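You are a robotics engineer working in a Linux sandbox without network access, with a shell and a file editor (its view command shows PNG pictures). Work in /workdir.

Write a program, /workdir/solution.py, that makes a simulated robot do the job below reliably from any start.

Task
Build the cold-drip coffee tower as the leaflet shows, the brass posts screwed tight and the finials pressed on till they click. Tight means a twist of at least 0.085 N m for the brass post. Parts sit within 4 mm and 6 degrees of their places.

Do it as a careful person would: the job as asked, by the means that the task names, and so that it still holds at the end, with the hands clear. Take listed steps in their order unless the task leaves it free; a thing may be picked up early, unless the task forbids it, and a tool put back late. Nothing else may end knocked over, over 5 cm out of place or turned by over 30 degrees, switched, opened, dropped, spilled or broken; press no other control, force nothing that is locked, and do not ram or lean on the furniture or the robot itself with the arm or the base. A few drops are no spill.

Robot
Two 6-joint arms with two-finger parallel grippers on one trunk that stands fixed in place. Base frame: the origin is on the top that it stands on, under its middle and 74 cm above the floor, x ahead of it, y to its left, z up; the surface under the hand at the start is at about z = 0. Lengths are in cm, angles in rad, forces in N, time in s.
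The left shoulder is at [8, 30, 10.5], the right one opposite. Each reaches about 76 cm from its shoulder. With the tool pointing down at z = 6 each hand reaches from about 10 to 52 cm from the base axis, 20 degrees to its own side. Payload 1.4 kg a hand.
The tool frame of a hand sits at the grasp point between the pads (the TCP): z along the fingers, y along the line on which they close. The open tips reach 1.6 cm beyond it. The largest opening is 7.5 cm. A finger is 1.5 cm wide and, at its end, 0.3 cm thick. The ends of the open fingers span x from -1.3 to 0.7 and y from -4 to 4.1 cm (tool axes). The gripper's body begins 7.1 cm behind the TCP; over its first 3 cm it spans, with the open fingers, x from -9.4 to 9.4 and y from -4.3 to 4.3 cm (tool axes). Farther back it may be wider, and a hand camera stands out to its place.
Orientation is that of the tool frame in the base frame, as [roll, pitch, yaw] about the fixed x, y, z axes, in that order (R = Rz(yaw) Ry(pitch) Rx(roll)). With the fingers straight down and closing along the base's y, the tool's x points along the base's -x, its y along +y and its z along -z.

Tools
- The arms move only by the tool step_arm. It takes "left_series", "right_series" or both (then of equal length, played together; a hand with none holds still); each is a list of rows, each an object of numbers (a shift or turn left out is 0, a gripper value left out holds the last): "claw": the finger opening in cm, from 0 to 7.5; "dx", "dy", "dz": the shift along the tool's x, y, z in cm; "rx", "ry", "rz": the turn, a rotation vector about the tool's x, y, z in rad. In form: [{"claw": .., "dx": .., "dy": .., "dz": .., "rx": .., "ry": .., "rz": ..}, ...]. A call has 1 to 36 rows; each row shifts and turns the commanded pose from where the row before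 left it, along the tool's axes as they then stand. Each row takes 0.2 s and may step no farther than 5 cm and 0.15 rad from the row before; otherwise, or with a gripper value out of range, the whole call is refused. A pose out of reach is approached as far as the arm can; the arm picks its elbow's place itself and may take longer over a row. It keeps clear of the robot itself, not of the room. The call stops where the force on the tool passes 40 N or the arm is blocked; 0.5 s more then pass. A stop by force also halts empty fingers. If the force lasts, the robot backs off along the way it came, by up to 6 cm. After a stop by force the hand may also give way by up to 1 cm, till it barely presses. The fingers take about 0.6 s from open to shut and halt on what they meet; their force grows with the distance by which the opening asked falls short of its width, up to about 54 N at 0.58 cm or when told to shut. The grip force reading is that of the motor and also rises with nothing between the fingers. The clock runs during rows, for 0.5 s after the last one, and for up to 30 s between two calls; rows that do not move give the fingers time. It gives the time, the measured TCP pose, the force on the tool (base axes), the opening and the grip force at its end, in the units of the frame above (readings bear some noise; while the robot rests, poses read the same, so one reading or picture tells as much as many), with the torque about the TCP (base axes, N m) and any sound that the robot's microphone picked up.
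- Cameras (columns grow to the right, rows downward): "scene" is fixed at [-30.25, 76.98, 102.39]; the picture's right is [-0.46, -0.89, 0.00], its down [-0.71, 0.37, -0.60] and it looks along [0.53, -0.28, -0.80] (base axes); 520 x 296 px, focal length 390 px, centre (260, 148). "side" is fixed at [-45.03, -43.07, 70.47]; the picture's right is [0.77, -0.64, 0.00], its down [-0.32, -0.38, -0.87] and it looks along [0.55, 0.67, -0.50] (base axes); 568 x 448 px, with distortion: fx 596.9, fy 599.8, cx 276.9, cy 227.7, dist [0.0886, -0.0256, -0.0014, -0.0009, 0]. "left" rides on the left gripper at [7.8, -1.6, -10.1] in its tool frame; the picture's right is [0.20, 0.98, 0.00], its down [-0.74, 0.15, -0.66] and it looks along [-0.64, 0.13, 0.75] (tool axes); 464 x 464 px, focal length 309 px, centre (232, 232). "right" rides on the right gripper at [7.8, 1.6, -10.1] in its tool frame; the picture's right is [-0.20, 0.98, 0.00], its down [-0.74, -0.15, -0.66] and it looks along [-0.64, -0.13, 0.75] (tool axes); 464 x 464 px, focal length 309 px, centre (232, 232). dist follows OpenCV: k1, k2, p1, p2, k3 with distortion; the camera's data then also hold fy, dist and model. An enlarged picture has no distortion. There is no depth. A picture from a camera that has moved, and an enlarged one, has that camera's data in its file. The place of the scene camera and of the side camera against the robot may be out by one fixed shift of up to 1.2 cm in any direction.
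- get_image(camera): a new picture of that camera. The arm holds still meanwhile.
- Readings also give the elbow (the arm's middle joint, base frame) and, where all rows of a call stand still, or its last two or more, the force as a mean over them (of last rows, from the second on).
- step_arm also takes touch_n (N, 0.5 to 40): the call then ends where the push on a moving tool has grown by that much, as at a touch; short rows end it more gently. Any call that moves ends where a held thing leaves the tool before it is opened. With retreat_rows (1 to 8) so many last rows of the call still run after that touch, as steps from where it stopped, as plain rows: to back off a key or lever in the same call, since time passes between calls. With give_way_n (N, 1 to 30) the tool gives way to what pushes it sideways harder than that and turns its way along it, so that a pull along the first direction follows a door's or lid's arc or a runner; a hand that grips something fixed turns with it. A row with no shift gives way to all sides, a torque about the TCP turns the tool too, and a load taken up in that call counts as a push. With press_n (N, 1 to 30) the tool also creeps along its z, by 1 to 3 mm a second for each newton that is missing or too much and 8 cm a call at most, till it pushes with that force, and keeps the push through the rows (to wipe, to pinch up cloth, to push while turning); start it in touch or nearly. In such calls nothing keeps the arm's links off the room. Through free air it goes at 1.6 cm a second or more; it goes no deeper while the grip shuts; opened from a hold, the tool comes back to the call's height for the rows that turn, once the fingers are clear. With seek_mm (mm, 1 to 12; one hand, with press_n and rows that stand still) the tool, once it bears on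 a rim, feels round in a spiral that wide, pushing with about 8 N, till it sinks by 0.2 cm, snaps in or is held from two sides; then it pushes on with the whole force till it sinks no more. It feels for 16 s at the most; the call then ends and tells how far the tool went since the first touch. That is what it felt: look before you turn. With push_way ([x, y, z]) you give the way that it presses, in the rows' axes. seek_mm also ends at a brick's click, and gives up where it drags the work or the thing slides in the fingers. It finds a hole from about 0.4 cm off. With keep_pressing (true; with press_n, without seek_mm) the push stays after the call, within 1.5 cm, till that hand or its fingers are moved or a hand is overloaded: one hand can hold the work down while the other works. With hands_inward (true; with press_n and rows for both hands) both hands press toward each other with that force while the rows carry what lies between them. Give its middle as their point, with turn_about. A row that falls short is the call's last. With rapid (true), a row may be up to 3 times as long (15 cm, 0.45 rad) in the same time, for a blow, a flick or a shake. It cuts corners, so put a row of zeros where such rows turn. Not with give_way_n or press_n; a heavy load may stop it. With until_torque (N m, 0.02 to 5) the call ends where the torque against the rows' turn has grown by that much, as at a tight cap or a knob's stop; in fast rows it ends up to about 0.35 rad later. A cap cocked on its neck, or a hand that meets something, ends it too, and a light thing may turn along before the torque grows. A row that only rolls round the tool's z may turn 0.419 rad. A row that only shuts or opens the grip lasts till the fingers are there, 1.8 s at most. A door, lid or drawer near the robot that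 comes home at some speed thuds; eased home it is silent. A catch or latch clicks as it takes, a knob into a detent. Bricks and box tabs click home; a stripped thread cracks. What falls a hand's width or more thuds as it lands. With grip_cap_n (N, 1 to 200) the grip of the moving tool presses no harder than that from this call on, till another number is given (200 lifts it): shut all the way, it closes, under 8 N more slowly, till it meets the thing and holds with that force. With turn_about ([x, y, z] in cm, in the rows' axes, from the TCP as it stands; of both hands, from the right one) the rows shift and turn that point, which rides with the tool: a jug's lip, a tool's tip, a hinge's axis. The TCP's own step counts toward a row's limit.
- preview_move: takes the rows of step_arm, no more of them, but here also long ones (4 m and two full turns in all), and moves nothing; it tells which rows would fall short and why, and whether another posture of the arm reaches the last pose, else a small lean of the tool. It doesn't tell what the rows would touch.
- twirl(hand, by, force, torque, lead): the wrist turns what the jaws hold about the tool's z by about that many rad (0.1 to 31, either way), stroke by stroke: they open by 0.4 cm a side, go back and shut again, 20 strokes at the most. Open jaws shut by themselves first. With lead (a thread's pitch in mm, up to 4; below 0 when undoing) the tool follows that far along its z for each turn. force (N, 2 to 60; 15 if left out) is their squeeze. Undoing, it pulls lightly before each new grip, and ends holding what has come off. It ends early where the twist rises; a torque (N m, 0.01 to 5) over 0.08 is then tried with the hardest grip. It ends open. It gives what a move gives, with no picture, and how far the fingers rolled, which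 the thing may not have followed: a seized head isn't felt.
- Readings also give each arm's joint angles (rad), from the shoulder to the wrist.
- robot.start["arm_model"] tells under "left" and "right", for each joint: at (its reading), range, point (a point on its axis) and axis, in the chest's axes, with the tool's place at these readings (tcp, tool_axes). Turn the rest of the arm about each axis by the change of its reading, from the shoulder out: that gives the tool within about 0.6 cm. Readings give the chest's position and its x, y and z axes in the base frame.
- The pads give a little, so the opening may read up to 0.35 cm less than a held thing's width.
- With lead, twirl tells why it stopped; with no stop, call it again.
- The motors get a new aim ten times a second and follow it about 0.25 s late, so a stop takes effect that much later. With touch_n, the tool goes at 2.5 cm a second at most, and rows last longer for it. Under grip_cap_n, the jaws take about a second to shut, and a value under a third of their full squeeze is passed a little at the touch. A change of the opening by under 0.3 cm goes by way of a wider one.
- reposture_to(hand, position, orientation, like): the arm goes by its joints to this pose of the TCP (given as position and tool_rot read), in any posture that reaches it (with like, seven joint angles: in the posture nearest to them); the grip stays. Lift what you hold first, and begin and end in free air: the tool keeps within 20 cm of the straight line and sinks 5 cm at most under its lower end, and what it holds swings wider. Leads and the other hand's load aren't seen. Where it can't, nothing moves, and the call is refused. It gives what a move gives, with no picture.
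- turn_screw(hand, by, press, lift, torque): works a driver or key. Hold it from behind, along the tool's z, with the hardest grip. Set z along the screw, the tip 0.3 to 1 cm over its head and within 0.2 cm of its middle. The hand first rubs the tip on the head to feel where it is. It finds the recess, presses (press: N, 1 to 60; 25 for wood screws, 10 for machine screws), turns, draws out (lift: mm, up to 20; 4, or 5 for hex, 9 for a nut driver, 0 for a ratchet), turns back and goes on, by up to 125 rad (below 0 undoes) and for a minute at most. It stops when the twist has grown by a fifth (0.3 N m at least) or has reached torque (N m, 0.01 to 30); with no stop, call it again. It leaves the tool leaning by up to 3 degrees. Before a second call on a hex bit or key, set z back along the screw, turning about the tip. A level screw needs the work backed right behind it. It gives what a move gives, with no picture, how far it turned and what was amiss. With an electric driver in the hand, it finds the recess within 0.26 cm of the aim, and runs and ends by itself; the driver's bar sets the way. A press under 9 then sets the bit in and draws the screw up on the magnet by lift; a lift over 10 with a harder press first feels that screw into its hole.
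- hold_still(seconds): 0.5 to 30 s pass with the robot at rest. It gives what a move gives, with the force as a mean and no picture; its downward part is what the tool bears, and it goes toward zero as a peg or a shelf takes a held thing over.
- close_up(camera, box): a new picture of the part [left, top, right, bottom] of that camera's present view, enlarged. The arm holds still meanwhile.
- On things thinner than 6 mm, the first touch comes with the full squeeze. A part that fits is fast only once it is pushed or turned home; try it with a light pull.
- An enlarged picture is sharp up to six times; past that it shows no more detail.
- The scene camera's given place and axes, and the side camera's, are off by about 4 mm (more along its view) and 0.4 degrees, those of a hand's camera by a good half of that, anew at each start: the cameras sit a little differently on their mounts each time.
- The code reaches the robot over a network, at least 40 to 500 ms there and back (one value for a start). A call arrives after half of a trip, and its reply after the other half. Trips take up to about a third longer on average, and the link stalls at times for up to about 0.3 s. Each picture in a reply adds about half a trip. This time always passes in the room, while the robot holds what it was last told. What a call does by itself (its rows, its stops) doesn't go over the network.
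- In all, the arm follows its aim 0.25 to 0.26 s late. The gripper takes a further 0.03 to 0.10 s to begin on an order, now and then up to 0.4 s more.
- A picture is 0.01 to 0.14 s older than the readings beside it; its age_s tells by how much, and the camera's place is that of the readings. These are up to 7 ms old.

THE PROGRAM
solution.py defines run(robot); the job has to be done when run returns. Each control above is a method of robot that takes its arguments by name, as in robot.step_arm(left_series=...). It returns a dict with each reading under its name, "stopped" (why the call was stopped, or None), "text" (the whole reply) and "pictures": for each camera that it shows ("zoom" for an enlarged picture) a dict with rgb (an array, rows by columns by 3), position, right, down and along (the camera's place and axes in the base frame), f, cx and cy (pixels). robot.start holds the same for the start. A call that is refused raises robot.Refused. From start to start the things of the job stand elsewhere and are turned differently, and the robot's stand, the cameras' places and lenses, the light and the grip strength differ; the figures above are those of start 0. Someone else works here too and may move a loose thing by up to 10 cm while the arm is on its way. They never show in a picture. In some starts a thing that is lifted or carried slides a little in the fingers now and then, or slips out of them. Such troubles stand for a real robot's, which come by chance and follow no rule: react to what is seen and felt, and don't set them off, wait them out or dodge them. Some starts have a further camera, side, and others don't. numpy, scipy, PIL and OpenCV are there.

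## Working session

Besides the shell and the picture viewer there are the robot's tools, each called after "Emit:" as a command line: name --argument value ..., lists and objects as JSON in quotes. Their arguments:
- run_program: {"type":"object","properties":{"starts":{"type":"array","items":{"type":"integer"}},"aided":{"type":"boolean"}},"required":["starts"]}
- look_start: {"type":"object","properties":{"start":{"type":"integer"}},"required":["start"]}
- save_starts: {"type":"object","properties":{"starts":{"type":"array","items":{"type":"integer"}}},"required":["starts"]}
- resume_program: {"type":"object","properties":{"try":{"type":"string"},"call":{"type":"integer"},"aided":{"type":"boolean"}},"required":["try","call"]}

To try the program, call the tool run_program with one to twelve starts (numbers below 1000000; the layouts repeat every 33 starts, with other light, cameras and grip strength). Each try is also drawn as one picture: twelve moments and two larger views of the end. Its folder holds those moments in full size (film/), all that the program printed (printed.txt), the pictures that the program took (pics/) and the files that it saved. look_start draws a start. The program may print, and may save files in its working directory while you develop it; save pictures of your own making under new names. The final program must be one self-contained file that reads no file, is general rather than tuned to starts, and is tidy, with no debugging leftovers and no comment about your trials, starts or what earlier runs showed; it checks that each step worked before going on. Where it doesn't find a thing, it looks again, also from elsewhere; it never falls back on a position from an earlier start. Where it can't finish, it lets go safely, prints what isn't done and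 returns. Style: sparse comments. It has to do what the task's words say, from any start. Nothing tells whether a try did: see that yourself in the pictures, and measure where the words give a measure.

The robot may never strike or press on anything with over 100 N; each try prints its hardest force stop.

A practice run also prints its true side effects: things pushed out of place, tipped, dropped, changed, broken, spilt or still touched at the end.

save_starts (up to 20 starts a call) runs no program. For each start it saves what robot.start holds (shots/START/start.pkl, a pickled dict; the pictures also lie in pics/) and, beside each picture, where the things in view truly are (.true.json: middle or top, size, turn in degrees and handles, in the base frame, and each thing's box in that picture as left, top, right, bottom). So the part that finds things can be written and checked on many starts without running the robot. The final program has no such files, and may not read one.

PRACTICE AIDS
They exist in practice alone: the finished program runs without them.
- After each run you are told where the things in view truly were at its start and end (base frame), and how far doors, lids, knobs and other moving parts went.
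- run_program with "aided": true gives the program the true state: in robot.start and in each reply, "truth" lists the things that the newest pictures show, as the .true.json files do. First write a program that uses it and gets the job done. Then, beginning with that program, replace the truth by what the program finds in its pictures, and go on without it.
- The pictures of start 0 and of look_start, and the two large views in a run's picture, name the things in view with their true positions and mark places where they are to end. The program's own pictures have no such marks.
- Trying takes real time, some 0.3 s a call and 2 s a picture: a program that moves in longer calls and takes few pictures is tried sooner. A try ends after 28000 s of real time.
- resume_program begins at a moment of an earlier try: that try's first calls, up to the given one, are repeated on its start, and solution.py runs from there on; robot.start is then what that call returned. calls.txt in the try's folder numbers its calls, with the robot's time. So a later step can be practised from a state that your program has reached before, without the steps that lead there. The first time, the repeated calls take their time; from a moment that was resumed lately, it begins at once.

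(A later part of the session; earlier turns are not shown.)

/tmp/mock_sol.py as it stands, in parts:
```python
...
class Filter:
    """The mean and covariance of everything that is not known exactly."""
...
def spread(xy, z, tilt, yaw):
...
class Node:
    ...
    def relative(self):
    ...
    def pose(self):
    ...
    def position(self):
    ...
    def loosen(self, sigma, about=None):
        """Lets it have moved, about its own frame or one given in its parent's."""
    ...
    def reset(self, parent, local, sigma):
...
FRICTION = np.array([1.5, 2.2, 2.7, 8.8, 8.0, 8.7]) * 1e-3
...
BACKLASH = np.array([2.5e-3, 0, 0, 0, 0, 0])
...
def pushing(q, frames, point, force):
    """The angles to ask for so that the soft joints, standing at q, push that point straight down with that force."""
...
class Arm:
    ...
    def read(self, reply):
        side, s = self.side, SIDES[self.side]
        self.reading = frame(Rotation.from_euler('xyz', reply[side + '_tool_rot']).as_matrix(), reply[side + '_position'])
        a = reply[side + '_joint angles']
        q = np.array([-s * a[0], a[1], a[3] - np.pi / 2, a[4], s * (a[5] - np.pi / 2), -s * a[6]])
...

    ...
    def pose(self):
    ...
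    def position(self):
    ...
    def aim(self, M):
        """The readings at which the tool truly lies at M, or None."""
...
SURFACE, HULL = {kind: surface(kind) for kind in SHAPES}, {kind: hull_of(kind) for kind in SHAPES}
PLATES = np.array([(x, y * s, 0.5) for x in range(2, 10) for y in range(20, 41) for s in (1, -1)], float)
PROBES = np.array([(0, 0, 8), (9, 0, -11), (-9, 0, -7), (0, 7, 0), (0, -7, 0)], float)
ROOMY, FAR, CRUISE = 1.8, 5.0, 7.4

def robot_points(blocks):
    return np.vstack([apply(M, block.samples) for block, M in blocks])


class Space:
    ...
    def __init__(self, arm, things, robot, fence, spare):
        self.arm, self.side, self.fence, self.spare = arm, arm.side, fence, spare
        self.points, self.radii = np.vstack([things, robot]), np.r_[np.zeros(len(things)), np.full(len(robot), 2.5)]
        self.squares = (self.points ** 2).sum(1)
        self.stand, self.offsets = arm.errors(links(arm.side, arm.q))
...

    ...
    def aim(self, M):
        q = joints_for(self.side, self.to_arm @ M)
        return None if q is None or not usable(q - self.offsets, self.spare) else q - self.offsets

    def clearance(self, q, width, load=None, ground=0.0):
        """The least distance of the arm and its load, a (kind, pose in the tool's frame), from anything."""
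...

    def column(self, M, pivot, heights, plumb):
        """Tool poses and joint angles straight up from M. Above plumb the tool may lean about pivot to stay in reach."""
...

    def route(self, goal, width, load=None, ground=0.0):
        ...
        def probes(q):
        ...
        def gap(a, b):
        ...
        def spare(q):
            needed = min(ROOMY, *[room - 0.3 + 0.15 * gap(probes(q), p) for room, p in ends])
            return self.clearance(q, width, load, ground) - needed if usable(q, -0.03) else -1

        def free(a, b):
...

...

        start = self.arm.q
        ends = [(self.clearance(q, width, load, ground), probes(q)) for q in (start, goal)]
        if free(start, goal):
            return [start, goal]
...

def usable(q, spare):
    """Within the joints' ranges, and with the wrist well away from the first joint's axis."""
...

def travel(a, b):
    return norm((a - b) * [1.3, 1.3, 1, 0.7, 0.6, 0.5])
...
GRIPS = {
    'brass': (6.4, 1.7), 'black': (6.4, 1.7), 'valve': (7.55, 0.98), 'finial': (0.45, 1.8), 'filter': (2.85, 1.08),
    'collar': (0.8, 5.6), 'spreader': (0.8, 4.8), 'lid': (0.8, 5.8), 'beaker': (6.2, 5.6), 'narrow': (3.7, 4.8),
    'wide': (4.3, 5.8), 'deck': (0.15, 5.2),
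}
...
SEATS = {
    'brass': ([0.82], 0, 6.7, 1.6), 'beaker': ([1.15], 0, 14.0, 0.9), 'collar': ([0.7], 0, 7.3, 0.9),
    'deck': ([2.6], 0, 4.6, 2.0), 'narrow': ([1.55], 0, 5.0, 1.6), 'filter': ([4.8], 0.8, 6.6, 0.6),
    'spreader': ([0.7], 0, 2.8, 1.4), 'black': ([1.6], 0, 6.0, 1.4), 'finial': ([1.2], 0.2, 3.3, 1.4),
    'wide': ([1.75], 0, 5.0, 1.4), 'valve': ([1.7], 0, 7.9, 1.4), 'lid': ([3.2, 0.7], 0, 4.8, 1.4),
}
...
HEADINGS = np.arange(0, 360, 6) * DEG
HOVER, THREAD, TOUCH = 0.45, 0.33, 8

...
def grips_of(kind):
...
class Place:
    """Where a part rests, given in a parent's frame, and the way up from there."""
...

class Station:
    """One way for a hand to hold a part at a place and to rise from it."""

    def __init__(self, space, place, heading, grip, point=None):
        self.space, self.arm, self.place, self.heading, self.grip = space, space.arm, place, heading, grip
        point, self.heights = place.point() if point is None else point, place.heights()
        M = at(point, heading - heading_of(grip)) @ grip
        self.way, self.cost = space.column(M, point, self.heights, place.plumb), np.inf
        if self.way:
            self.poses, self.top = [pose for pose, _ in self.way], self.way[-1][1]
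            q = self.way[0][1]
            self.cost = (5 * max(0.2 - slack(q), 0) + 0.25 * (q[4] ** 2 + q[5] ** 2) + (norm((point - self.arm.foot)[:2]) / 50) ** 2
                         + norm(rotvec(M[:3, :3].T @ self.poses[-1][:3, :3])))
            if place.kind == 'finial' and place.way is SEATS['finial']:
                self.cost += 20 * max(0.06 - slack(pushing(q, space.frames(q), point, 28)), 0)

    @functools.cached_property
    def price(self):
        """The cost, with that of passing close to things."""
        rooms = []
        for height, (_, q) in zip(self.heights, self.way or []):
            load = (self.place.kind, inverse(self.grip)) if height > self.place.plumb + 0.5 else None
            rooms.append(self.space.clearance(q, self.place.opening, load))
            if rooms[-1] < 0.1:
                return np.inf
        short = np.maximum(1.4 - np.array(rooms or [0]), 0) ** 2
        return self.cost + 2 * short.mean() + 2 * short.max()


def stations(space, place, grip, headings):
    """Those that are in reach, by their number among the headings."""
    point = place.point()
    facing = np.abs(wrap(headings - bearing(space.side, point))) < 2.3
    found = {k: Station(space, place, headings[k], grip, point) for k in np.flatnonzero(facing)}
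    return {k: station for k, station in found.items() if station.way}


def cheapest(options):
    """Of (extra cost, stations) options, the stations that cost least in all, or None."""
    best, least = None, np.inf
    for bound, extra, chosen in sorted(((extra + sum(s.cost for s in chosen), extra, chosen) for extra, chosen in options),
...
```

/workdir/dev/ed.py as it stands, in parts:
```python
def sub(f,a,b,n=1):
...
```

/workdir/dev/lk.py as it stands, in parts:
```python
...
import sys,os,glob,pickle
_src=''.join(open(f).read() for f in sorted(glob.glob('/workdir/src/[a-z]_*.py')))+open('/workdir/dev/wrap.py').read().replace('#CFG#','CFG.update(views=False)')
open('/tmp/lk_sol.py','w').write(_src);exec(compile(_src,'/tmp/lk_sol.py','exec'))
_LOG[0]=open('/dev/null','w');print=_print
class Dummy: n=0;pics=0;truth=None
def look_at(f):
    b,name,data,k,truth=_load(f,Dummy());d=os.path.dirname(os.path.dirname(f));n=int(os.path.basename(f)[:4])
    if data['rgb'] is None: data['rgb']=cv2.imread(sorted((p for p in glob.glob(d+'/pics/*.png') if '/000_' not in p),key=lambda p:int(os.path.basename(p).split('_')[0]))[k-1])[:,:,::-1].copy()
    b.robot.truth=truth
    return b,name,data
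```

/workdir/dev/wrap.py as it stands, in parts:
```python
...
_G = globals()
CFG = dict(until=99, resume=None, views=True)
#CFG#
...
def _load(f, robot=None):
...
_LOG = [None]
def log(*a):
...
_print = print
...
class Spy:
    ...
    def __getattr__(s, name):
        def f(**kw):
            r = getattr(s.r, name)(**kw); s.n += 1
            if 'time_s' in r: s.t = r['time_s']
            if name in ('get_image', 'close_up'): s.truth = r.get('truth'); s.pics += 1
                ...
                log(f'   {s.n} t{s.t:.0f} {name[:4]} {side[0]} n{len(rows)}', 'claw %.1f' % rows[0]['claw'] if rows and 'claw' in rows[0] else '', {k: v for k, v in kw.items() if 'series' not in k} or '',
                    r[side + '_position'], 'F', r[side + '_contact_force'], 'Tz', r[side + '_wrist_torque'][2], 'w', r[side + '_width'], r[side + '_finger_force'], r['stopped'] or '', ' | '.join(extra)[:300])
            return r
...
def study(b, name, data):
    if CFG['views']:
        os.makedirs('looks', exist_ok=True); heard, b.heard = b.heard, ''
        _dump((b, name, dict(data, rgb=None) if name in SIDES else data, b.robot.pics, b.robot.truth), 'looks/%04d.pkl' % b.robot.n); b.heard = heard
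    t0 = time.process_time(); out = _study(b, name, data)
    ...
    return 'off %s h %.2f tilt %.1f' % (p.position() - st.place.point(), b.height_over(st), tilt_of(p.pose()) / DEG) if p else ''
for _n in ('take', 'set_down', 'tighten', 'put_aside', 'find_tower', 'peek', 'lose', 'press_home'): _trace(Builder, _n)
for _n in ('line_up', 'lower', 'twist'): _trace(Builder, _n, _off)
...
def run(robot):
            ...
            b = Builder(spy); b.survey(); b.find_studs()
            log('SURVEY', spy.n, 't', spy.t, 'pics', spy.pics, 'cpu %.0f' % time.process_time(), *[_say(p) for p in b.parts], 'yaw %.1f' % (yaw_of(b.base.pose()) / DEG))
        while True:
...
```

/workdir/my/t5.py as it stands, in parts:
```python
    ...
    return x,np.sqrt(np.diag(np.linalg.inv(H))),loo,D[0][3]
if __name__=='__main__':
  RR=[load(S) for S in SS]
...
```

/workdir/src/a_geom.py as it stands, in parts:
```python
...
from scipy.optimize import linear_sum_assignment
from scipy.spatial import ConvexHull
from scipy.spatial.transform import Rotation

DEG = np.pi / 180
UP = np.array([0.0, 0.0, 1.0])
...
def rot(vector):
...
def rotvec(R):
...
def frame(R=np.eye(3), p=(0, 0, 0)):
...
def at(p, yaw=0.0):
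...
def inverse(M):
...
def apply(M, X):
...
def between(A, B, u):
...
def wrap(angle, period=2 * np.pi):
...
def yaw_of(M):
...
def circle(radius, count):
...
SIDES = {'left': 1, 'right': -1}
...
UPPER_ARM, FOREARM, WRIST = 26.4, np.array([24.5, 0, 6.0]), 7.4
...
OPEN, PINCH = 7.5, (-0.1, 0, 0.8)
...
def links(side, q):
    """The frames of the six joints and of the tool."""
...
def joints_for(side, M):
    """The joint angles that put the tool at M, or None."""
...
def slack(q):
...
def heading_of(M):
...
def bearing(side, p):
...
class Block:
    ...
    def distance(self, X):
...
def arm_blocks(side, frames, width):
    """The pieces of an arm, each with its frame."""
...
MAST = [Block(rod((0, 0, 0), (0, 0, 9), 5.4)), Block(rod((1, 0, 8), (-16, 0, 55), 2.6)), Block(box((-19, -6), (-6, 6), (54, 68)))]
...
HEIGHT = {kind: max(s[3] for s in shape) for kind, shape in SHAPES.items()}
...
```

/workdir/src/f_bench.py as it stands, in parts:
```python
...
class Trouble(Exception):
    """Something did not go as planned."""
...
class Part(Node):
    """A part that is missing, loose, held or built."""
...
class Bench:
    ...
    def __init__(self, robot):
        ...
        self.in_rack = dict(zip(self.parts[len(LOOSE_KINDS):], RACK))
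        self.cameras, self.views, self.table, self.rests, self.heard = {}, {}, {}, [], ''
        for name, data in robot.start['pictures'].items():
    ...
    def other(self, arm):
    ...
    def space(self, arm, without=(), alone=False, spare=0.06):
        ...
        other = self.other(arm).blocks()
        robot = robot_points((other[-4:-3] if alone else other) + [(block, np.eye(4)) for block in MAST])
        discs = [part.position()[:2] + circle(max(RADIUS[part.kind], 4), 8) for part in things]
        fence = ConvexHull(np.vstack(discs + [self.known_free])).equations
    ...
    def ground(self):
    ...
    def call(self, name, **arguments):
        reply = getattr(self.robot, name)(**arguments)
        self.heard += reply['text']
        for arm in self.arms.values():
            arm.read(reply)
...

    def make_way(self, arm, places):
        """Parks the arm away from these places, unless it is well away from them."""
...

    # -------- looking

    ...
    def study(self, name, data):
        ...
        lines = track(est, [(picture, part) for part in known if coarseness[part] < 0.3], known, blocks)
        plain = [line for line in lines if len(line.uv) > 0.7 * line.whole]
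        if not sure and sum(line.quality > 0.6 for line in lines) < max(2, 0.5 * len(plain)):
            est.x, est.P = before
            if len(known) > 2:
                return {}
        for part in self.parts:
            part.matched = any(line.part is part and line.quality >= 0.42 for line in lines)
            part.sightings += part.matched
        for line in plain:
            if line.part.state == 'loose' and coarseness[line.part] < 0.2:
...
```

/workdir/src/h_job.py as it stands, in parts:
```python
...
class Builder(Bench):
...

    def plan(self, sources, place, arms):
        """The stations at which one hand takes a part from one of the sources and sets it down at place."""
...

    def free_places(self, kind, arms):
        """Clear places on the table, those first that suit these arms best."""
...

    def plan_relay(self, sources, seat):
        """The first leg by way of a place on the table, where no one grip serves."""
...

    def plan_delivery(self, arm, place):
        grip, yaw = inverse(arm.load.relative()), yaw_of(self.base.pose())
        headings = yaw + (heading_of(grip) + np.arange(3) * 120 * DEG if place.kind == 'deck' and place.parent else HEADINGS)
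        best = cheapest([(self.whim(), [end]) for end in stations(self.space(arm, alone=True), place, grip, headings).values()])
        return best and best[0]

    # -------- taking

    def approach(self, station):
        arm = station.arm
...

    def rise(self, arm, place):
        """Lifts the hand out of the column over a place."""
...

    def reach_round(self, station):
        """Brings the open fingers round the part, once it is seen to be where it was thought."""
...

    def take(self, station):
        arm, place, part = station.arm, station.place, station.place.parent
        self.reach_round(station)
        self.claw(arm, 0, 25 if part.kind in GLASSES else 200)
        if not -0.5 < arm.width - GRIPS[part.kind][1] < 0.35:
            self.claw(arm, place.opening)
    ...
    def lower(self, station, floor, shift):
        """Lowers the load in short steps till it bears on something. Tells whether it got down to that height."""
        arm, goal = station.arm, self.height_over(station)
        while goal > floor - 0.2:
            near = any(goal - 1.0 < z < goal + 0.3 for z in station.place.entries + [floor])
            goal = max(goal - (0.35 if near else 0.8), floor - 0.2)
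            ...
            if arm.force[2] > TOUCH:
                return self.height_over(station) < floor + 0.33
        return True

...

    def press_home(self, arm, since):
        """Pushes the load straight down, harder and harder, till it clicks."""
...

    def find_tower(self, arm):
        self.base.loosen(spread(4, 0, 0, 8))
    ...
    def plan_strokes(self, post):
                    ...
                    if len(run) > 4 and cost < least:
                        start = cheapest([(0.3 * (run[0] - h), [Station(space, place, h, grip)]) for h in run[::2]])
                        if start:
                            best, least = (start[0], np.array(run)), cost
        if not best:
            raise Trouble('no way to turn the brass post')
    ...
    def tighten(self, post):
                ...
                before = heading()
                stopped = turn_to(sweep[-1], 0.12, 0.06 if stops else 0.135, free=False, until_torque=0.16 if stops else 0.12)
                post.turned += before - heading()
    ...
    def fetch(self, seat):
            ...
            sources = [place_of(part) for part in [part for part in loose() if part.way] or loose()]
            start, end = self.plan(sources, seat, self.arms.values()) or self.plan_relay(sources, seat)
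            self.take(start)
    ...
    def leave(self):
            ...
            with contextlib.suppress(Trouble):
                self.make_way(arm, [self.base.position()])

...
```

```bash
cd /workdir; cp -r src src_bak_022; cat > /tmp/e1.py <<'EOF'
exec(open('/workdir/dev/ed.py').read())
sub('a_geom.py','from scipy.spatial import ConvexHull\n','from scipy.spatial import ConvexHull, KDTree\n')
# ---- Space
between('e_plan.py','PROBES = ','def robot_points','''MAST_BALLS = np.array([(*p, z, 0.9) for r, z in ((4.7, 1), (4.7, 2.5), (4.7, 4), (3.6, 6), (2.6, 8)) for p in circle(r, 22)]
                      + [(*p, 3.0) for p in np.linspace((1, 0, 8), (-16, 0, 55), 40)] + [(*p, 2.5) for p in MAST[2].samples])
PROBES = np.array([(0, 0, 8), (9, 0, -11), (-9, 0, -7), (0, 7, 0), (0, -7, 0)], float)
PARKS = [np.array([swing, *fold, 0, 0]) for swing in np.arange(-105, 106, 15) * DEG
         for fold in ((-0.5, 0.4, 1.4), (-0.3, 0.15, 1.4), (-0.6, 0.2, 1.3), (-0.2, -0.2, 1.4))]
ROOMY, FAR, CRUISE = 1.8, 5.0, 7.4


''')
sub('e_plan.py','''        self.points, self.radii = np.vstack([things, robot]), np.r_[np.zeros(len(things)), np.full(len(robot), 2.5)]
''','''        self.points = np.vstack([things, robot, MAST_BALLS[:, :3]])
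        self.radii = np.r_[np.zeros(len(things)), np.full(len(robot), 2.0), MAST_BALLS[:, 3]]
''')
sub('e_plan.py','''        return None if q is None or not usable(q - self.offsets, self.spare) else q - self.offsets
''','''        return None if q is None or leeway(q - self.offsets) < self.spare else q - self.offsets

    def body(self, q):
        """Points on the moving pieces of the arm."""
        pieces = arm_blocks(self.side, self.frames(q), OPEN)
        return robot_points(pieces[:-4] + pieces[-3:])
''')
between('e_plan.py','    def clearance(','    def column(','''    def rooms(self, q, width, load=None, ground=0.0):
        """How far the arm and its load, a (kind, pose in the tool's frame), are from things, fence and ground."""
        frames = self.frames(q)
        pieces = arm_blocks(self.side, frames, width)
        hand = pieces[:-4] + ([(HULL[load[0]], frames[6] @ load[1])] if load else [])
        pieces, least = hand + pieces[-3:], FAR
        corners = [apply(M, block.corners) for block, M in pieces]
        beyond = (np.vstack(corners)[:, :2] @ self.fence[:, :2].T + self.fence[:, 2]).max()
        own = np.vstack([self.arm.foot - np.outer(range(-2, 10, 2), UP), apply(frames[1], np.outer(range(4, 28, 3), UP))])
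        centres = np.array([M[:3, :3] @ block.centre + M[:3, 3] for block, M in pieces])
        squares = self.squares - 2 * centres @ self.points.T + (centres ** 2).sum(1)[:, None]
        for k, (block, M) in enumerate(pieces):
            near = np.flatnonzero(squares[k] < (block.radius + least + 3) ** 2)
            if len(near):
                least = min(least, (block.distance((self.points[near] - M[:3, 3]) @ M[:3, :3]) - self.radii[near]).min())
            if k < len(hand):
                least = min(least, block.distance((own - M[:3, 3]) @ M[:3, :3]).min() - 5)
        return np.array([least, 6.5 - beyond, np.vstack(corners[:-3] + corners[-1:])[:, 2].min() - ground])

    def clearance(self, *posture):
        return self.rooms(*posture).min()

''')
sub('e_plan.py','''            needed = min(ROOMY, *[room - 0.3 + 0.15 * gap(probes(q), p) for room, p in ends])
            return self.clearance(q, width, load, ground) - needed if usable(q, -0.03) else -1
''','''            if leeway(q) < min(leeway(start) - 0.02, 0):
                return -1
            needed = np.full(3, ROOMY)
            for rooms, p in ends:
                away = gap(probes(q), p)
                needed = np.minimum(needed, np.maximum(rooms + 0.15 * away, np.minimum(rooms + (0.6 * away, 0, 0), 0.4)) - 0.3)
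            return (self.rooms(q, width, load, ground) - needed).min()
''')
sub('e_plan.py','''        ends = [(self.clearance(q, width, load, ground), probes(q)) for q in (start, goal)]
''','''        ends = [(self.rooms(q, width, load, ground), probes(q)) for q in (start, goal)]
        if ends[1][0][0] < 0:
            return None
''')
between('e_plan.py','def usable(','def travel','''def leeway(q):
    """How far the joints are from their limits, from a stretched arm and from postures where two axes fall in line."""
    pitch = q[1] + q[2]
    wrist = 2 + UPPER_ARM * np.sin(q[1]) + FOREARM @ (np.cos(pitch), 0, np.sin(pitch)) + WRIST * np.cos(pitch + q[3])
    return min(slack(q), (wrist - 5.8) / 20, 1.41 - abs(q[4]), 0.7 * (q[2] + 1.23))


''')
# ---- Bench
sub('f_bench.py','''        robot = robot_points((other[-4:-3] if alone else other) + [(block, np.eye(4)) for block in MAST])
''','''        robot = robot_points(other[-4:-3] if alone else other)
''')
sub('f_bench.py','''        self.heard += reply['text']
''','''        self.clicked |= any('heard' in line and ('snap' in line or 'click' in line) for line in reply['text'].splitlines())
''')
sub('f_bench.py',"self.rests, self.heard = {}, {}, {}, [], ''","self.rests, self.clicked = {}, {}, {}, [], False")
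between('f_bench.py','    def make_way(','    # -------- looking','''    def make_way(self, arm, points):
        """Parks the arm away from these points, unless it is well away from them."""
        def room(q):
            return tree.query(space.body(q), distance_upper_bound=18)[0].min().clip(0, 18)

        space, tree = self.space(arm), KDTree(points)
        present = room(arm.q)
        if present > 12:
            return
        goals = [(room(q), q) for q in PARKS if space.clearance(q, arm.width, None, self.ground()) > ROOMY]
        goals = sorted((goal for goal in goals if goal[0] > present + 1), key=lambda goal: 2 * travel(goal[1], arm.q) - goal[0])
        for _, q in goals[:4]:
            with contextlib.suppress(Trouble):
                return self.go(arm, q)

''')
sub('f_bench.py','''            if len(known) > 2:
                return {}
        for part in self.parts:
            part.matched = any(line.part is part and line.quality >= 0.42 for line in lines)
            part.sightings += part.matched
''','''            rejected = len(known) > 2
        for part in self.parts:
            part.matched = not rejected and any(line.part is part and line.quality >= 0.42 for line in lines)
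            part.sightings += part.matched
        if rejected:
            return {}
''')
sub('f_bench.py','''        plain = [line for line in lines if len(line.uv) > 0.7 * line.whole]
''','''        plain, rejected = [line for line in lines if len(line.uv) > 0.7 * line.whole], False
''')
# ---- stations
between('g_grip.py','class Station:',None,'''class Station:
    """One way for a hand to hold a part at a place and to rise from it."""

    def __init__(self, space, place, heading, grip, point=None, whim=0.0):
        self.space, self.arm, self.place, self.heading, self.grip = space, space.arm, place, heading, grip
        point, self.heights = place.point() if point is None else point, place.heights()
        M = at(point, heading - heading_of(grip)) @ grip
        self.way, self.cost = space.column(M, point, self.heights, place.plumb), np.inf
        if self.way:
            self.poses, self.top = [pose for pose, _ in self.way], self.way[-1][1]
            q = self.way[0][1]
            self.leeway = min(leeway(q) for height, (_, q) in zip(self.heights, self.way) if height <= place.plumb)
            self.cost = (5 * max(0.2 - self.leeway, 0) + 0.25 * (q[4] ** 2 + q[5] ** 2) + (norm((point - self.arm.foot)[:2]) / 50) ** 2
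                         + norm(rotvec(M[:3, :3].T @ self.poses[-1][:3, :3])) + TIGHT * (self.leeway < 0.08) + whim)
            if place.kind == 'finial' and place.way is SEATS['finial']:
                self.cost += 20 * max(0.06 - slack(pushing(q, space.frames(q), point, 18)), 0)

    @functools.cached_property
    def rooms(self):
        rooms = []
        for height, (_, q) in zip(self.heights, self.way or []):
            load = (self.place.kind, inverse(self.grip)) if height > self.place.plumb + 0.5 else None
            rooms.append(self.space.clearance(q, self.place.opening, load))
            if rooms[-1] < -0.1:
                break
        return np.array(rooms or [-1])

    @functools.cached_property
    def price(self):
        """The cost, with that of passing close to things."""
        least, short = self.rooms.min(), np.maximum(1.4 - self.rooms, 0) ** 2
        return self.cost + 2 * short.mean() + 2 * short.max() + TIGHT * (least < 0.3) if least > 0.05 else np.inf

    def tight(self):
        return self.leeway < 0.08 or self.rooms.min() < 0.3


def stations(space, place, grip, headings, whim):
    """Those that are in reach, by their number among the headings."""
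    point = place.point()
    facing = (np.abs(wrap(headings - bearing(space.side, point))) < 2.3) & (norm(point - space.arm.foot) < 80)
    found = {k: Station(space, place, headings[k], grip, point, whim()) for k in np.flatnonzero(facing)}
    return {k: station for k, station in found.items() if station.way}


def best_of(group, limit=np.inf):
    """The station with the least price, if that is under the limit."""
    best = None
    for station in sorted(group, key=lambda station: station.cost):
        if station.cost < limit and station.price < limit:
            best, limit = station, station.price
    return best


def best_pair(options):
    """Of (extra cost, stations to take at, stations to set down at) options, the cheapest two stations, or None."""
    best, least = None, np.inf
    options = [(extra + min(s.cost for s in starts), extra, starts, ends) for extra, starts, ends in options if starts and ends]
    for bound, extra, starts, ends in sorted(options, key=lambda option: option[0] + min(s.cost for s in option[3])):
        end = best_of(ends, least - bound)
        start = end and best_of(starts, least - extra - end.price)
        if start:
            best, least = (start, end), extra + start.price + end.price
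    return best
''')
sub('g_grip.py','HOVER, THREAD, TOUCH = 0.45, 0.33, 8','HOVER, THREAD, TOUCH, TIGHT = 0.45, 0.33, 8, 2.5')
# ---- job
between('h_job.py','    def plan(self','    def free_places','''    def plan(self, sources, seat):
        """The stations at which a hand takes a part and sets it down: at the seat or, if no one grip serves well, on the table."""
        @functools.cache
        def space(arm, place):
            lifted = [place.parent] if place in sources else [source.parent for source in sources if source.parent.way]
            return self.space(arm, lifted, True, 0.05)

        @functools.cache
        def choices(hand, place):
            arm, (_, grip) = hands[hand]
            yaw = yaw_of((place.parent if place in sources else self.base).pose())
            return stations(space(arm, place), place, grip, yaw + HEADINGS, self.whim)

        def leg(origins, goal):
            options = []
            for hand, (_, (lean, _)) in enumerate(hands):
                extra = 0.5 * ((lean - 22 * DEG) / (25 * DEG)) ** 2 + self.whim()
                for origin in origins if choices(hand, goal) else []:
                    turns = len(HEADINGS) // 3 if seat.kind == 'deck' and origin.parent and goal.parent else 1
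                    options += [(extra, *[[station for k, station in choices(hand, place).items() if k % turns == turn]
                                          for place in (origin, goal)]) for turn in range(turns)]
            return best_pair(options)

        def tight(route):
            return sum(station.tight() for station in route) if route else 9

        hands = list(itertools.product(self.arms.values(), grips_of(seat.kind)))
        best = leg(sources, seat)
        if tight(best):
            ends = [best_of([s for hand in range(len(hands)) for place in places for s in choices(hand, place).values()])
                    for places in (sources, [seat])]
            for place in self.free_places(seat.kind, list(self.arms.values())) if all(ends) else []:
                if tight(best) > tight(ends) and (first := leg(sources, place)) and (second := leg([place], seat)):
                    best = min(best, first + second, key=tight)
        if not best:
            raise Trouble(f'no way to carry the {seat.kind}')
        return best[:2]

''')
between('h_job.py','    def plan_relay(','    def plan_delivery','')
sub('h_job.py','''        best = cheapest([(self.whim(), [end]) for end in stations(self.space(arm, alone=True), place, grip, headings).values()])
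        return best and best[0]
''','''        return best_of(stations(self.space(arm, alone=True, spare=0.03), place, grip, headings, self.whim).values())
''')
between('h_job.py','    def approach(','    def rise(','''    def approach(self, station, postures=()):
        """Takes the hand over the station, with the other arm out of the way of these postures too."""
        arm = station.arm
        postures = [*np.linspace(arm.q, station.top, 4), station.way[0][1], *postures]
        self.make_way(self.other(arm), np.vstack([station.space.body(q) for q in postures]))
        self.go(arm, station.top, None if arm.load else station.place.opening)

''')
between('h_job.py','    def reach_round(','    def take(','''    def reach_round(self, station, postures=()):
        """Brings the open fingers round the part, and makes sure on the way that it is still where it was thought."""
        arm, place, part, point = station.arm, station.place, station.place.parent, station.place.point()
        over, height = HEIGHT[place.kind] - GRIPS[place.kind][0] + 1.0, place.top + 0.1
        self.approach(station, postures)
        try:
            for stop in [over, -1] if place.top > over + 2.5 else [-1]:
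                self.look(arm)
                if not part.matched:
                    self.doubt(part)
                    raise Trouble(f'the {part.kind} is not where it was')
                station = Station(self.space(arm, [part], spare=0.015), place, station.heading, station.grip)
                if part.kind != place.kind or norm(place.point() - point) > 1.5 or station.rooms.min() < -0.1:
                    raise Trouble(f'the {place.kind} has to be taken in another way')
                heights = [h for h in station.heights[::-1] if stop < h < height] + [stop] * (stop > 0)
                self.follow(arm, [station.pose_at(h) for h in heights], step=1.8, rest=1)
                height = stop
        except Trouble:
            self.rise(arm, Place(place.kind, None, point, place.way))
            raise

''')
sub('g_grip.py','''    def tight(self):''','''    def pose_at(self, height):
        k = np.interp(height, self.heights, range(len(self.heights)))
        return between(self.poses[int(k)], self.poses[int(np.ceil(k))], k % 1)

    def tight(self):''')
sub('h_job.py','''        arm, goal = station.arm, self.height_over(station)
        while goal > floor - 0.2:
''','''        arm, goal = station.arm, self.height_over(station)
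        while goal > floor - 0.2 and not self.clicked:
''')
sub('h_job.py','''                return self.height_over(station) < floor + 0.33
''','''                return self.clicked or self.height_over(station) < floor + 0.33
''')
between('h_job.py','    def press_home(','    def find_tower','''    def press_home(self, arm):
        """Pushes the load straight down, harder and harder, till it clicks."""
        for force in range(10, 34, 4):
            if not self.clicked and norm(arm.force) < 28:
                self.play(arm, [pushing(arm.q, arm.frames(), arm.load.position(), force)], step=8, free=False, rest=2)
        if not self.clicked:
            raise Trouble('the finial did not click')

    def bring_down(self, station):
        arm, place = station.arm, station.place
        above = [pose for pose, height in zip(station.poses, station.heights) if height > place.plumb + 0.01]
        self.follow(arm, above[::-1], step=1.8)
        if place.parent:
            self.insert(station)
        else:
            self.line_up(station, HOVER + 0.3, (0, 0))
            self.lower(station, -0.05, (0, 0))
        if place.kind == 'finial' and place.parent:
            self.press_home(arm)
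        if arm.force[2] > TOUCH:
            self.follow(arm, [self.hold_pose(station, self.height_over(station) - 0.05)], step=0.5, free=False, rest=1)

    def set_down(self, station):
        arm, place, part = station.arm, station.place, station.arm.load
        self.approach(station)
        tower = [other for other, line in self.look(arm).items() if other.state == 'built' and len(line.uv) > 30]
        if place.parent and tower and not any(other.matched for other in tower):
            self.find_tower(arm)
            raise Trouble('the tower is not where it was')
        self.see_load(arm)
        station = Station(self.space(arm, spare=0.01), place, station.heading, inverse(part.relative()))
        if station.rooms.min() < -0.1:
            raise Trouble(f'the {part.kind} has to be set down in another way')
        self.clicked = False
        try:
            self.bring_down(station)
        except Trouble:
            if not (self.clicked and arm.load):
                self.rise(arm, place)
                raise
        yaw = yaw_of(part.pose())
        self.claw(arm, place.opening)
        arm.load, part.state = None, 'loose'
        if place.parent:
            self.base.loosen(spread(0.03, 0, 0, 0.2))
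            part.way = place.way
            part.reset(place.parent, at(place.offset, yaw - yaw_of(place.parent.pose())), spread(0.15, 0.35, 2.5, 1))
        else:
            part.reset(None, at(place.offset, yaw), spread(0.2, 0.03, 0.3, 1.5))
        self.rise(arm, place)
        return part

''')
sub('h_job.py','''                        start = cheapest([(0.3 * (run[0] - h), [Station(space, place, h, grip)]) for h in run[::2]])
                        if start:
                            best, least = (start[0], np.array(run)), cost
''','''                        start = best_of([Station(space, place, h, grip, point, 0.3 * (run[0] - h)) for h in run[::2]])
                        if start:
                            best, least = (start, np.array(run)), cost
''')
sub('h_job.py','''        self.reach_round(station)
        try:
            for _ in range(int(45''','''        self.reach_round(station, [q for h in sweep[::3] if (q := station.space.aim(at(place.point(), h) @ station.grip)) is not None])
        try:
            for _ in range(int(45''')
sub('h_job.py','self.plan(sources, seat, self.arms.values()) or self.plan_relay(sources, seat)','self.plan(sources, seat)')
sub('h_job.py','''                self.make_way(arm, [self.base.position()])''','''                self.make_way(arm, self.base.position() + np.array([(*p, z) for p in circle(8, 12) for z in range(0, 33, 4)]))''')
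# ---- dev
sub('/workdir/dev/wrap.py',"; heard, b.heard = b.heard, ''","")
sub('/workdir/dev/wrap.py',"; b.heard = heard","")
sub('/workdir/dev/wrap.py',"""            r = getattr(s.r, name)(**kw); s.n += 1
""","""            if s.n > CFG['calls'] or s.pics > CFG['pics'] or time.process_time() - _T0[0] > CFG['cpu']: raise KeyError('dev cap')
            r = getattr(s.r, name)(**kw); s.n += 1
""")
sub('/workdir/dev/wrap.py',"CFG = dict(until=99, resume=None, views=True)","CFG = dict(until=99, resume=None, views=True, calls=1000, pics=290, cpu=420); _T0 = [0]")
sub('/workdir/dev/wrap.py',"'find_tower', 'peek', 'lose', 'press_home')","'find_tower', 'peek', 'lose', 'press_home', 'make_way')")
EOF
python /tmp/e1.py
cat > dev/mock.py <<'EOF'
"""kinematic dry run from a survey checkpoint: python dev/mock.py RUN S [S..]"""
import sys,os,subprocess,json,pickle
src=''.join(open(f).read() for f in sorted(__import__('glob').glob('/workdir/src/[a-z]_*.py')))+open('/workdir/dev/wrap.py').read().replace('#CFG#','CFG.update(views=False,pics=999)')
open('/tmp/mock_sol.py','w').write(src);exec(compile(src,'/tmp/mock_sol.py','exec'))
class Refused(Exception): pass
class R:
    Refused=Refused
    def __init__(s,b):
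        s.start={};s.t=0;s.b=b
        s.M={k:links(k,a.q)[6] for k,a in b.arms.items()};s.w={k:7.5 for k in SIDES};s.turn=0
        for k,a in b.arms.items(): a.command=a.reading=s.M[k]
    def step_arm(s,**kw):
        out=dict(stopped=None,text='');b=s.b
        for k in SIDES:
            rows=kw.get(k+'_series',[]);assert len(rows)<=36
            for r in rows:
                d=np.array([r.get(a,0.) for a in('dx','dy','dz','rx','ry','rz')]);assert norm(d[:3])<=5 and norm(d[3:])<=0.15
                if 'until_torque' in kw:
                    s.turn+=norm(d[3:])
                    if s.turn>20.6: out['stopped']='torque';break
                s.M[k]=s.M[k]@frame(rot(d[3:]),d[:3]);s.t+=0.2
                assert slack(joints_for(k,s.M[k]))>-0.03,(k,joints_for(k,s.M[k]))
                if 'claw' in r:
                    s.w[k]=r['claw']
                    if r['claw']==0: s.w[k]=GRIPS[min([p for p in b.parts if p.kind in GRIPS and (p.state=='loose' or p.kind=='brass')],key=lambda p:norm(p.position()+UP*GRIPS[p.kind][0]-b.arms[k].position())-(4.4 if p.kind=='deck' else 0)).kind][1]
            if b.arms[k].load and b.arms[k].load.kind=='brass': s.turn=0
            q=joints_for(k,s.M[k]);g=SIDES[k]
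            out.update({k+'_position':[float(v) for v in s.M[k][:3,3].round(2)],k+'_tool_rot':list(Rotation.from_matrix(s.M[k][:3,:3]).as_euler('xyz')),k+'_width':s.w[k],k+'_joint angles':[-g*q[0],q[1],0,q[2]+np.pi/2,q[3],g*q[4]+np.pi/2,-g*q[5]],k+'_contact_force':[0,0,0],k+'_wrist_torque':[0,0,0],k+'_finger_force':0})
        s.t+=0.5;out['time_s']=round(s.t,1)
        return out
    def get_image(s,camera): return dict(pictures={camera:None})
    def close_up(s,camera,box): return dict(pictures={'zoom':None})
def study(b,name,data):
    for p in b.parts: p.matched=True
    return {}
Bench.study=study
Builder.press_home=lambda b,arm:None
FRICTION[:]=0;BACKLASH[0]=1e-9
def load(run_,S,k=0):
    b,steps,n=_load(f'/workdir/data/{run_}/{S}/ck{k:02d}.pkl',None);b.clicked=False
    for p in b.parts+[b.rack]:
        for a,v in Part(Filter(),'lid').__dict__.items():
            if not hasattr(p,a): setattr(p,a,v)
    b.robot=Spy(R(b));return b,steps
if __name__=='__main__':
  for S in sys.argv[2:]:
    os.makedirs(f'/tmp/mock{S}',exist_ok=True);os.chdir(f'/tmp/mock{S}');_LOG[0]=None;_T0[0]=time.process_time()
    b,steps=load(sys.argv[1],S)
    try:
        while steps:
            log('STEP',19-len(steps),steps[0]);b.fit(b.seat_for(steps[0]));steps.pop(0)
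        b.leave()
    except Exception: log(traceback.format_exc())
    L=open('log.txt').read()
    _print(S,'left',steps[:1],'calls',b.robot.n,'t',b.robot.t,'cpu %.0f'%(time.process_time()-_T0[0]),'takes',L.count('> take'),sorted(set(l for l in L.split('\n') if l.startswith('##') or 'Error' in l)),flush=True)
EOF
export OMP_NUM_THREADS=1; (timeout 560 python dev/mock.py 022 0 1 2 3 4 5 > /tmp/m1.txt 2>&1 &  timeout 560 python dev/mock.py 022 9 6 7 8 11 12 > /tmp/m2.txt 2>&1; wait); cat /tmp/m1.txt /tmp/m2.txt | cut -c1-400
```

```text
0 left ['finial'] calls 412 t 651.4 cpu 45 takes 15 ['## no way to carry the finial; trying again']
1 left [] calls 552 t 826.9 cpu 36 takes 21 []
2 left ['finial'] calls 428 t 670.6 cpu 57 takes 26 ['## no clear way for the right arm; trying again']
3 left [] calls 527 t 804.2 cpu 33 takes 24 ['## no clear way for the right arm; trying again']
4 left ['valve'] calls 505 t 764.5 cpu 53 takes 36 ['## no clear way for the right arm; trying again', '## the black has to be taken in another way; trying again']
5 left [] calls 548 t 825.0 cpu 35 takes 22 ['## the valve has to be taken in another way; trying again']
9 left [] calls 503 t 765.8 cpu 40 takes 19 []
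6 left [] calls 501 t 752.4 cpu 45 takes 19 []
7 left [] calls 538 t 802.3 cpu 31 takes 21 []
8 left [] calls 540 t 802.9 cpu 37 takes 21 []
11 left [] calls 514 t 777.2 cpu 28 takes 20 ['## the valve has to be taken in another way; trying again']
12 left [] calls 523 t 783.0 cpu 34 takes 20 []
```

```bash
cd /workdir; for s in 2 4 5; do echo == $s; grep -v "^   " /tmp/mock$s/log.txt | grep -B5 -m1 "^##" | cut -c1-220; done; echo; grep -v "^   " /tmp/mock4/log.txt | grep -B3 -m1 "no clear" | cut -c1-220; grep -v "^   " /tmp/mock3/log.txt | grep -B3 -m1 "no clear" | cut -c1-220; grep SURVEY data/022/0/log.txt
```

```text
== 2
STEP 15 finial
 > plan  Place(finial [33.48 21.78 22.36])
 < plan [St(r finial h84 lean50 cost4.8 at [49.38 18.28  0.  ]) .. St(r finial h114 lean50 cost2.8 at [16.4 -2.4  0. ])]  cpu3.0
 > take St(r finial h84 lean50 cost4.8 at [49.38 18.28  0.  ])
 > make_way left 
## no clear way for the right arm; trying again
== 4
STEP 11 black
 > plan  Place(black [33.8  -7.59 12.58])
 < plan [St(r black h78 lean28 cost1.2 at [18.13 21.76  0.85]) .. St(r black h36 lean28 cost0.5 at [33.8  -7.59 12.58])]  cpu0.6
 > take St(r black h78 lean28 cost1.2 at [18.13 21.76  0.85])
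 > make_way left 
## the black has to be taken in another way; trying again
== 5
STEP 17 valve
 > plan  Place(valve [ 36.47 -12.88  20.94])
 < plan [St(r valve h62 lean45 cost1.2 at [29.04 20.64  1.14]) .. St(r valve h30 lean45 cost0.8 at [ 36.47 -12.88  20.94])]  cpu0.3
 > take St(r valve h62 lean45 cost1.2 at [29.04 20.64  1.14])
 > make_way left 
## the valve has to be taken in another way; trying again

 < plan [St(r black h60 lean40 cost1.2 at [18.13 21.76  0.85]) .. St(r black h30 lean40 cost0.6 at [33.8  -7.59 12.58])]  cpu0.5
 > take St(r black h60 lean40 cost1.2 at [18.13 21.76  0.85])
 > make_way left 
## no clear way for the right arm; trying again
 < plan [St(r black h72 lean22 cost0.9 at [23.27 14.53  0.81]) .. St(r black h30 lean22 cost0.4 at [ 33.98 -17.52  12.58])]  cpu0.4
 > take St(r black h72 lean22 cost0.9 at [23.27 14.53  0.81])
 > make_way left 
## no clear way for the right arm; trying again
SURVEY 18 t 36.0 pics 12 cpu 17 Part(base [36.06 36.99 -0.07] tilt 0.9) Part(deck [35.8  60.04  1.42] tilt 0.1) Part(deck [41.87 75.98  1.38] tilt 0.1) Part(collar [8.69 6.82 0.  ] tilt 0.1) Part(lid [20.21 29.    0.01] tilt 0.1) Part(beaker [44.67 17.5   0.02] tilt 0.5) Part(narrow [23.76 -3.79  0.01] tilt 0.1) Part(wide [34.14  8.58 -0.01] tilt 0.2) Part(spreader [26.19 18.99 -0.02] tilt 0.1) Part(filter [36.47 -0.61 -0.02] tilt 0.2) Part(finial [35.12 25.27  0.01] tilt 0.1) Part(finial [55.03 27.26 -0.01] tilt 0.1) Part(finial [54.22 41.64 -0.  ] tilt 0.0) Part(brass [19.92 44.73  0.87] tilt 0.0) Part(brass [18.51 50.04  0.84] tilt 0.3) Part(brass [17.11 55.35  0.8 ] tilt 0.3) Part(black [14.52 43.28  0.89] tilt 0.2) Part(black [13.14 48.54  0.84] tilt 0.2) Part(black [11.71 53.85  0.81] tilt 0.2) Part(valve [12.73 60.85  1.12] tilt 0.2) yaw 0.3
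```

```bash
cd /workdir; cat > /tmp/d1.py <<'EOF'
import sys;sys.argv=['x'];__name__='m'
exec(open('/workdir/dev/mock.py').read())
_LOG[0]=open('/dev/null','w')
mw=Bench.make_way
def make_way(b,arm,points):
    space,tree=b.space(arm),KDTree(points)
    room=lambda q:tree.query(space.body(q))[0].min()
    r0=room(arm.q);mw(b,arm,points)
    if r0<12:
        ok=[q for q in PARKS if space.clearance(q,arm.width,None,b.ground())>ROOMY]
        best=max(PARKS,key=room)
        _print(arm.side,'room %.1f -> %.1f'%(r0,room(arm.q)),arm.q,'ok',len(ok),'best ok %.1f'%max([room(q) for q in ok]+[0]),'best %.1f'%room(best),best,space.rooms(best,7.5,None,b.ground()))
Bench.make_way=make_way
for S,k in (('4',11),('3',10),('5',1)):
    b,steps=load('022',S,k)
    try:
        b.fit(b.seat_for(steps[0]))
    except Trouble as e:_print(e)
    _print()
EOF
OMP_NUM_THREADS=1 python /tmp/d1.py 2>&1 | head -30
```

```text
(no output)
```

```bash
cd /workdir; python - <<'EOF'
s=open('/tmp/d1.py').read()
s=s[:s.index('for S,k')]+'''
print=_print
for S in ('4','3','5'):
    b,steps=load('022',S,0)
    Builder.tighten=lambda b,p:b.arms['right']
    try:
        while steps:
            b.fit(b.seat_for(steps[0]));steps.pop(0)
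    except Trouble as e:_print(e)
    _print()
'''
open('/tmp/d1.py','w').write(s)
EOF
OMP_NUM_THREADS=1 python /tmp/d1.py 2>&1 | head -60 | cut -c1-200
```

```text
the black has to be taken in another way; trying again
no clear way for the right arm; trying again
no clear way for the right arm; trying again
no clear way for the right arm; trying again
no clear way for the right arm; trying again
no clear way for the right arm; trying again
no clear way for the right arm; trying again
no clear way for the right arm; trying again
no clear way for the right arm; trying again
no clear way for the right arm; trying again
no clear way for the right arm

no clear way for the right arm; trying again
no clear way for the right arm; trying again
no clear way for the right arm; trying again
the valve has to be taken in another way; trying again
the valve has to be taken in another way; trying again

the valve has to be taken in another way; trying again
the valve has to be taken in another way; trying again
the valve has to be taken in another way; trying again
no clear way for the right arm; trying again
```

```bash
cd /workdir; sed -i 's/^Bench.make_way=make_way/Builder.make_way=make_way/' /tmp/d1.py; OMP_NUM_THREADS=1 python /tmp/d1.py 2>&1 | uniq | head -40 | cut -c1-200
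```

```text
right room 10.7 -> 20.3 [ 0.26 -0.3   0.15  1.4  -0.    0.  ] ok 20 best ok 30.9 best 30.9 [-0.26 -0.2  -0.2   1.4   0.    0.  ] [ 5.    3.39 19.24]
right room 10.1 -> 18.4 [-0.  -0.6  0.2  1.3  0.  -0. ] ok 20 best ok 26.9 best 28.3 [-0.52 -0.2  -0.2   1.4   0.    0.  ] [ 5.   -1.18 19.24]
right room 10.7 -> 18.7 [-0.52 -0.6   0.2   1.3   0.   -0.  ] ok 20 best ok 22.4 best 23.7 [-1.05 -0.2  -0.2   1.4   0.    0.  ] [ 5.   -6.79 19.13]
left room 1.9 -> 21.2 [-0.26 -0.2  -0.2   1.4   0.   -0.  ] ok 10 best ok 24.6 best 24.6 [ 0.   -0.3   0.15  1.4   0.    0.  ] [ 4.37  4.71 11.67]
left room 10.0 -> 18.3 [ 0.   -0.3   0.15  1.4  -0.    0.  ] ok 9 best ok 22.0 best 22.2 [ 0.26 -0.5   0.4   1.4   0.    0.  ] [1.55 4.36 8.35]
right room 5.3 -> 19.2 [ 0.79 -0.2  -0.2   1.4   0.   -0.  ] ok 20 best ok 40.7 best 40.7 [-0.52 -0.2  -0.2   1.4   0.    0.  ] [ 5.   -1.26 19.14]
right room 0.9 -> 20.8 [-0.52 -0.6   0.2   1.3   0.   -0.  ] ok 20 best ok 24.3 best 24.4 [-0.79 -0.3   0.15  1.4   0.    0.  ] [ 4.39 -3.1  11.73]
left room 0.6 -> 19.8 [-1.31 -0.2  -0.2   1.4  -0.    0.  ] ok 10 best ok 39.6 best 40.3 [ 0.52 -0.2  -0.2   1.4   0.    0.  ] [ 5.   -4.15 19.23]
left room 11.7 -> 20.1 [ 0.  -0.2 -0.2  1.4 -0.   0. ] ok 10 best ok 26.3 best 34.4 [ 0.79 -0.2  -0.2   1.4   0.    0.  ] [ 5.   -9.52 19.28]
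left room 9.9 -> 11.1 [ 0.26 -0.2  -0.2   1.4  -0.    0.  ] ok 10 best ok 11.2 best 11.2 [ 0.26 -0.3   0.15  1.4   0.    0.  ] [ 4.38  3.3  11.74]
left room 11.1 -> 11.1 [ 0.26 -0.2  -0.2   1.4  -0.    0.  ] ok 7 best ok 11.8 best 11.8 [ 0.26 -0.5   0.4   1.4   0.    0.  ] [1.55 4.36 8.35]
left room 6.1 -> 6.1 [ 0.26 -0.2  -0.2   1.4  -0.    0.  ] ok 10 best ok 6.3 best 6.7 [ 0.52 -0.2  -0.2   1.4   0.    0.  ] [ 5.   -4.09 19.35]
left room 6.2 -> 6.2 [ 0.26 -0.2  -0.2   1.4  -0.    0.  ] ok 4 best ok 6.7 best 7.9 [ 0.52 -0.6   0.2   1.3   0.    0.  ] [ 5.   -0.29 16.22]
left room 1.9 -> 1.9 [ 0.26 -0.2  -0.2   1.4  -0.    0.  ] ok 9 best ok 2.2 best 3.7 [ 1.05 -0.3   0.15  1.4   0.    0.  ] [  4.38 -11.96  11.57]
the black has to be taken in another way; trying again
left room 2.4 -> 2.4 [ 0.26 -0.2  -0.2   1.4  -0.    0.  ] ok 0 best ok 0.0 best 3.9 [ 1.05 -0.5   0.4   1.4   0.    0.  ] [ 1.55 -7.94  8.21]
left room 3.1 -> 3.1 [ 0.26 -0.2  -0.2   1.4  -0.    0.  ] ok 0 best ok 0.0 best 5.2 [ 1.05 -0.6   0.2   1.3   0.    0.  ] [ 3.58 -7.39 16.1 ]
right room 0.3 -> 18.2 [-0.  -0.2 -0.2  1.4  0.  -0. ] ok 16 best ok 24.9 best 33.5 [-0.79 -0.5   0.4   1.4   0.    0.  ] [ 0.85 -7.78  8.4 ]
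left room 4.9 -> 19.9 [-0.26 -0.2  -0.2   1.4   0.   -0.  ] ok 8 best ok 28.6 best 30.1 [ 0.52 -0.6   0.2   1.3   0.    0.  ] [ 5.   -1.18 16.14]
right room 8.2 -> 18.1 [ 0.26 -0.2  -0.2   1.4  -0.    0.  ] ok 16 best ok 25.8 best 25.9 [-1.83 -0.2  -0.2   1.4   0.    0.  ] [  5.   -19.29  18.64]
right room 10.9 -> 17.8 [ 0.  -0.2 -0.2  1.4 -0.   0. ] ok 11 best ok 22.9 best 25.6 [-0.52 -0.5   0.4   1.4   0.    0.  ] [ 0.85 -3.83  8.45]
left room 0.2 -> 22.7 [ 0.  -0.2 -0.2  1.4 -0.   0. ] ok 5 best ok 22.7 best 23.3 [ 0.26 -0.2  -0.2   1.4   0.    0.  ] [ 5.   -3.96 19.34]
left room 1.1 -> 1.1 [ 0.  -0.2 -0.2  1.4 -0.   0. ] ok 5 best ok 1.1 best 5.5 [ 1.05 -0.5   0.4   1.4   0.    0.  ] [  1.55 -12.49   8.21]
no clear way for the right arm; trying again
left room 1.2 -> 1.2 [ 0.  -0.2 -0.2  1.4 -0.   0. ] ok 5 best ok 1.2 best 5.6 [ 1.05 -0.5   0.4   1.4   0.    0.  ] [  1.55 -12.49   8.21]
no clear way for the right arm; trying again
left room 0.5 -> 0.5 [ 0.  -0.2 -0.2  1.4 -0.   0. ] ok 5 best ok 0.5 best 5.6 [ 1.31 -0.6   0.2   1.3   0.    0.  ] [  5.   -10.63  16.02]
no clear way for the right arm; trying again
left room 0.6 -> 0.6 [ 0.  -0.2 -0.2  1.4 -0.   0. ] ok 5 best ok 0.6 best 3.8 [ 1.05 -0.6   0.2   1.3   0.    0.  ] [  5.   -10.12  16.1 ]
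no clear way for the right arm; trying again
left room 0.9 -> 0.9 [ 0.  -0.2 -0.2  1.4 -0.   0. ] ok 5 best ok 0.9 best 5.5 [ 1.31 -0.6   0.2   1.3   0.    0.  ] [  5.   -10.63  16.02]
no clear way for the right arm; trying again
left room 1.1 -> 1.1 [ 0.  -0.2 -0.2  1.4 -0.   0. ] ok 5 best ok 1.1 best 4.3 [ 1.05 -0.5   0.4   1.4   0.    0.  ] [  1.55 -12.49   8.21]
no clear way for the right arm; trying again
left room 0.8 -> 0.8 [ 0.  -0.2 -0.2  1.4 -0.   0. ] ok 5 best ok 0.8 best 5.6 [ 1.05 -0.6   0.2   1.3   0.    0.  ] [  5.   -10.12  16.1 ]
no clear way for the right arm; trying again
left room 0.8 -> 0.8 [ 0.  -0.2 -0.2  1.4 -0.   0. ] ok 5 best ok 0.8 best 5.8 [ 1.05 -0.6   0.2   1.3   0.    0.  ] [  5.   -10.12  16.1 ]
no clear way for the right arm; trying again
left room 0.7 -> 0.7 [ 0.  -0.2 -0.2  1.4 -0.   0. ] ok 5 best ok 0.7 best 5.0 [ 1.05 -0.6   0.2   1.3   0.    0.  ] [  5.   -10.12  16.1 ]
no clear way for the right arm; trying again
```

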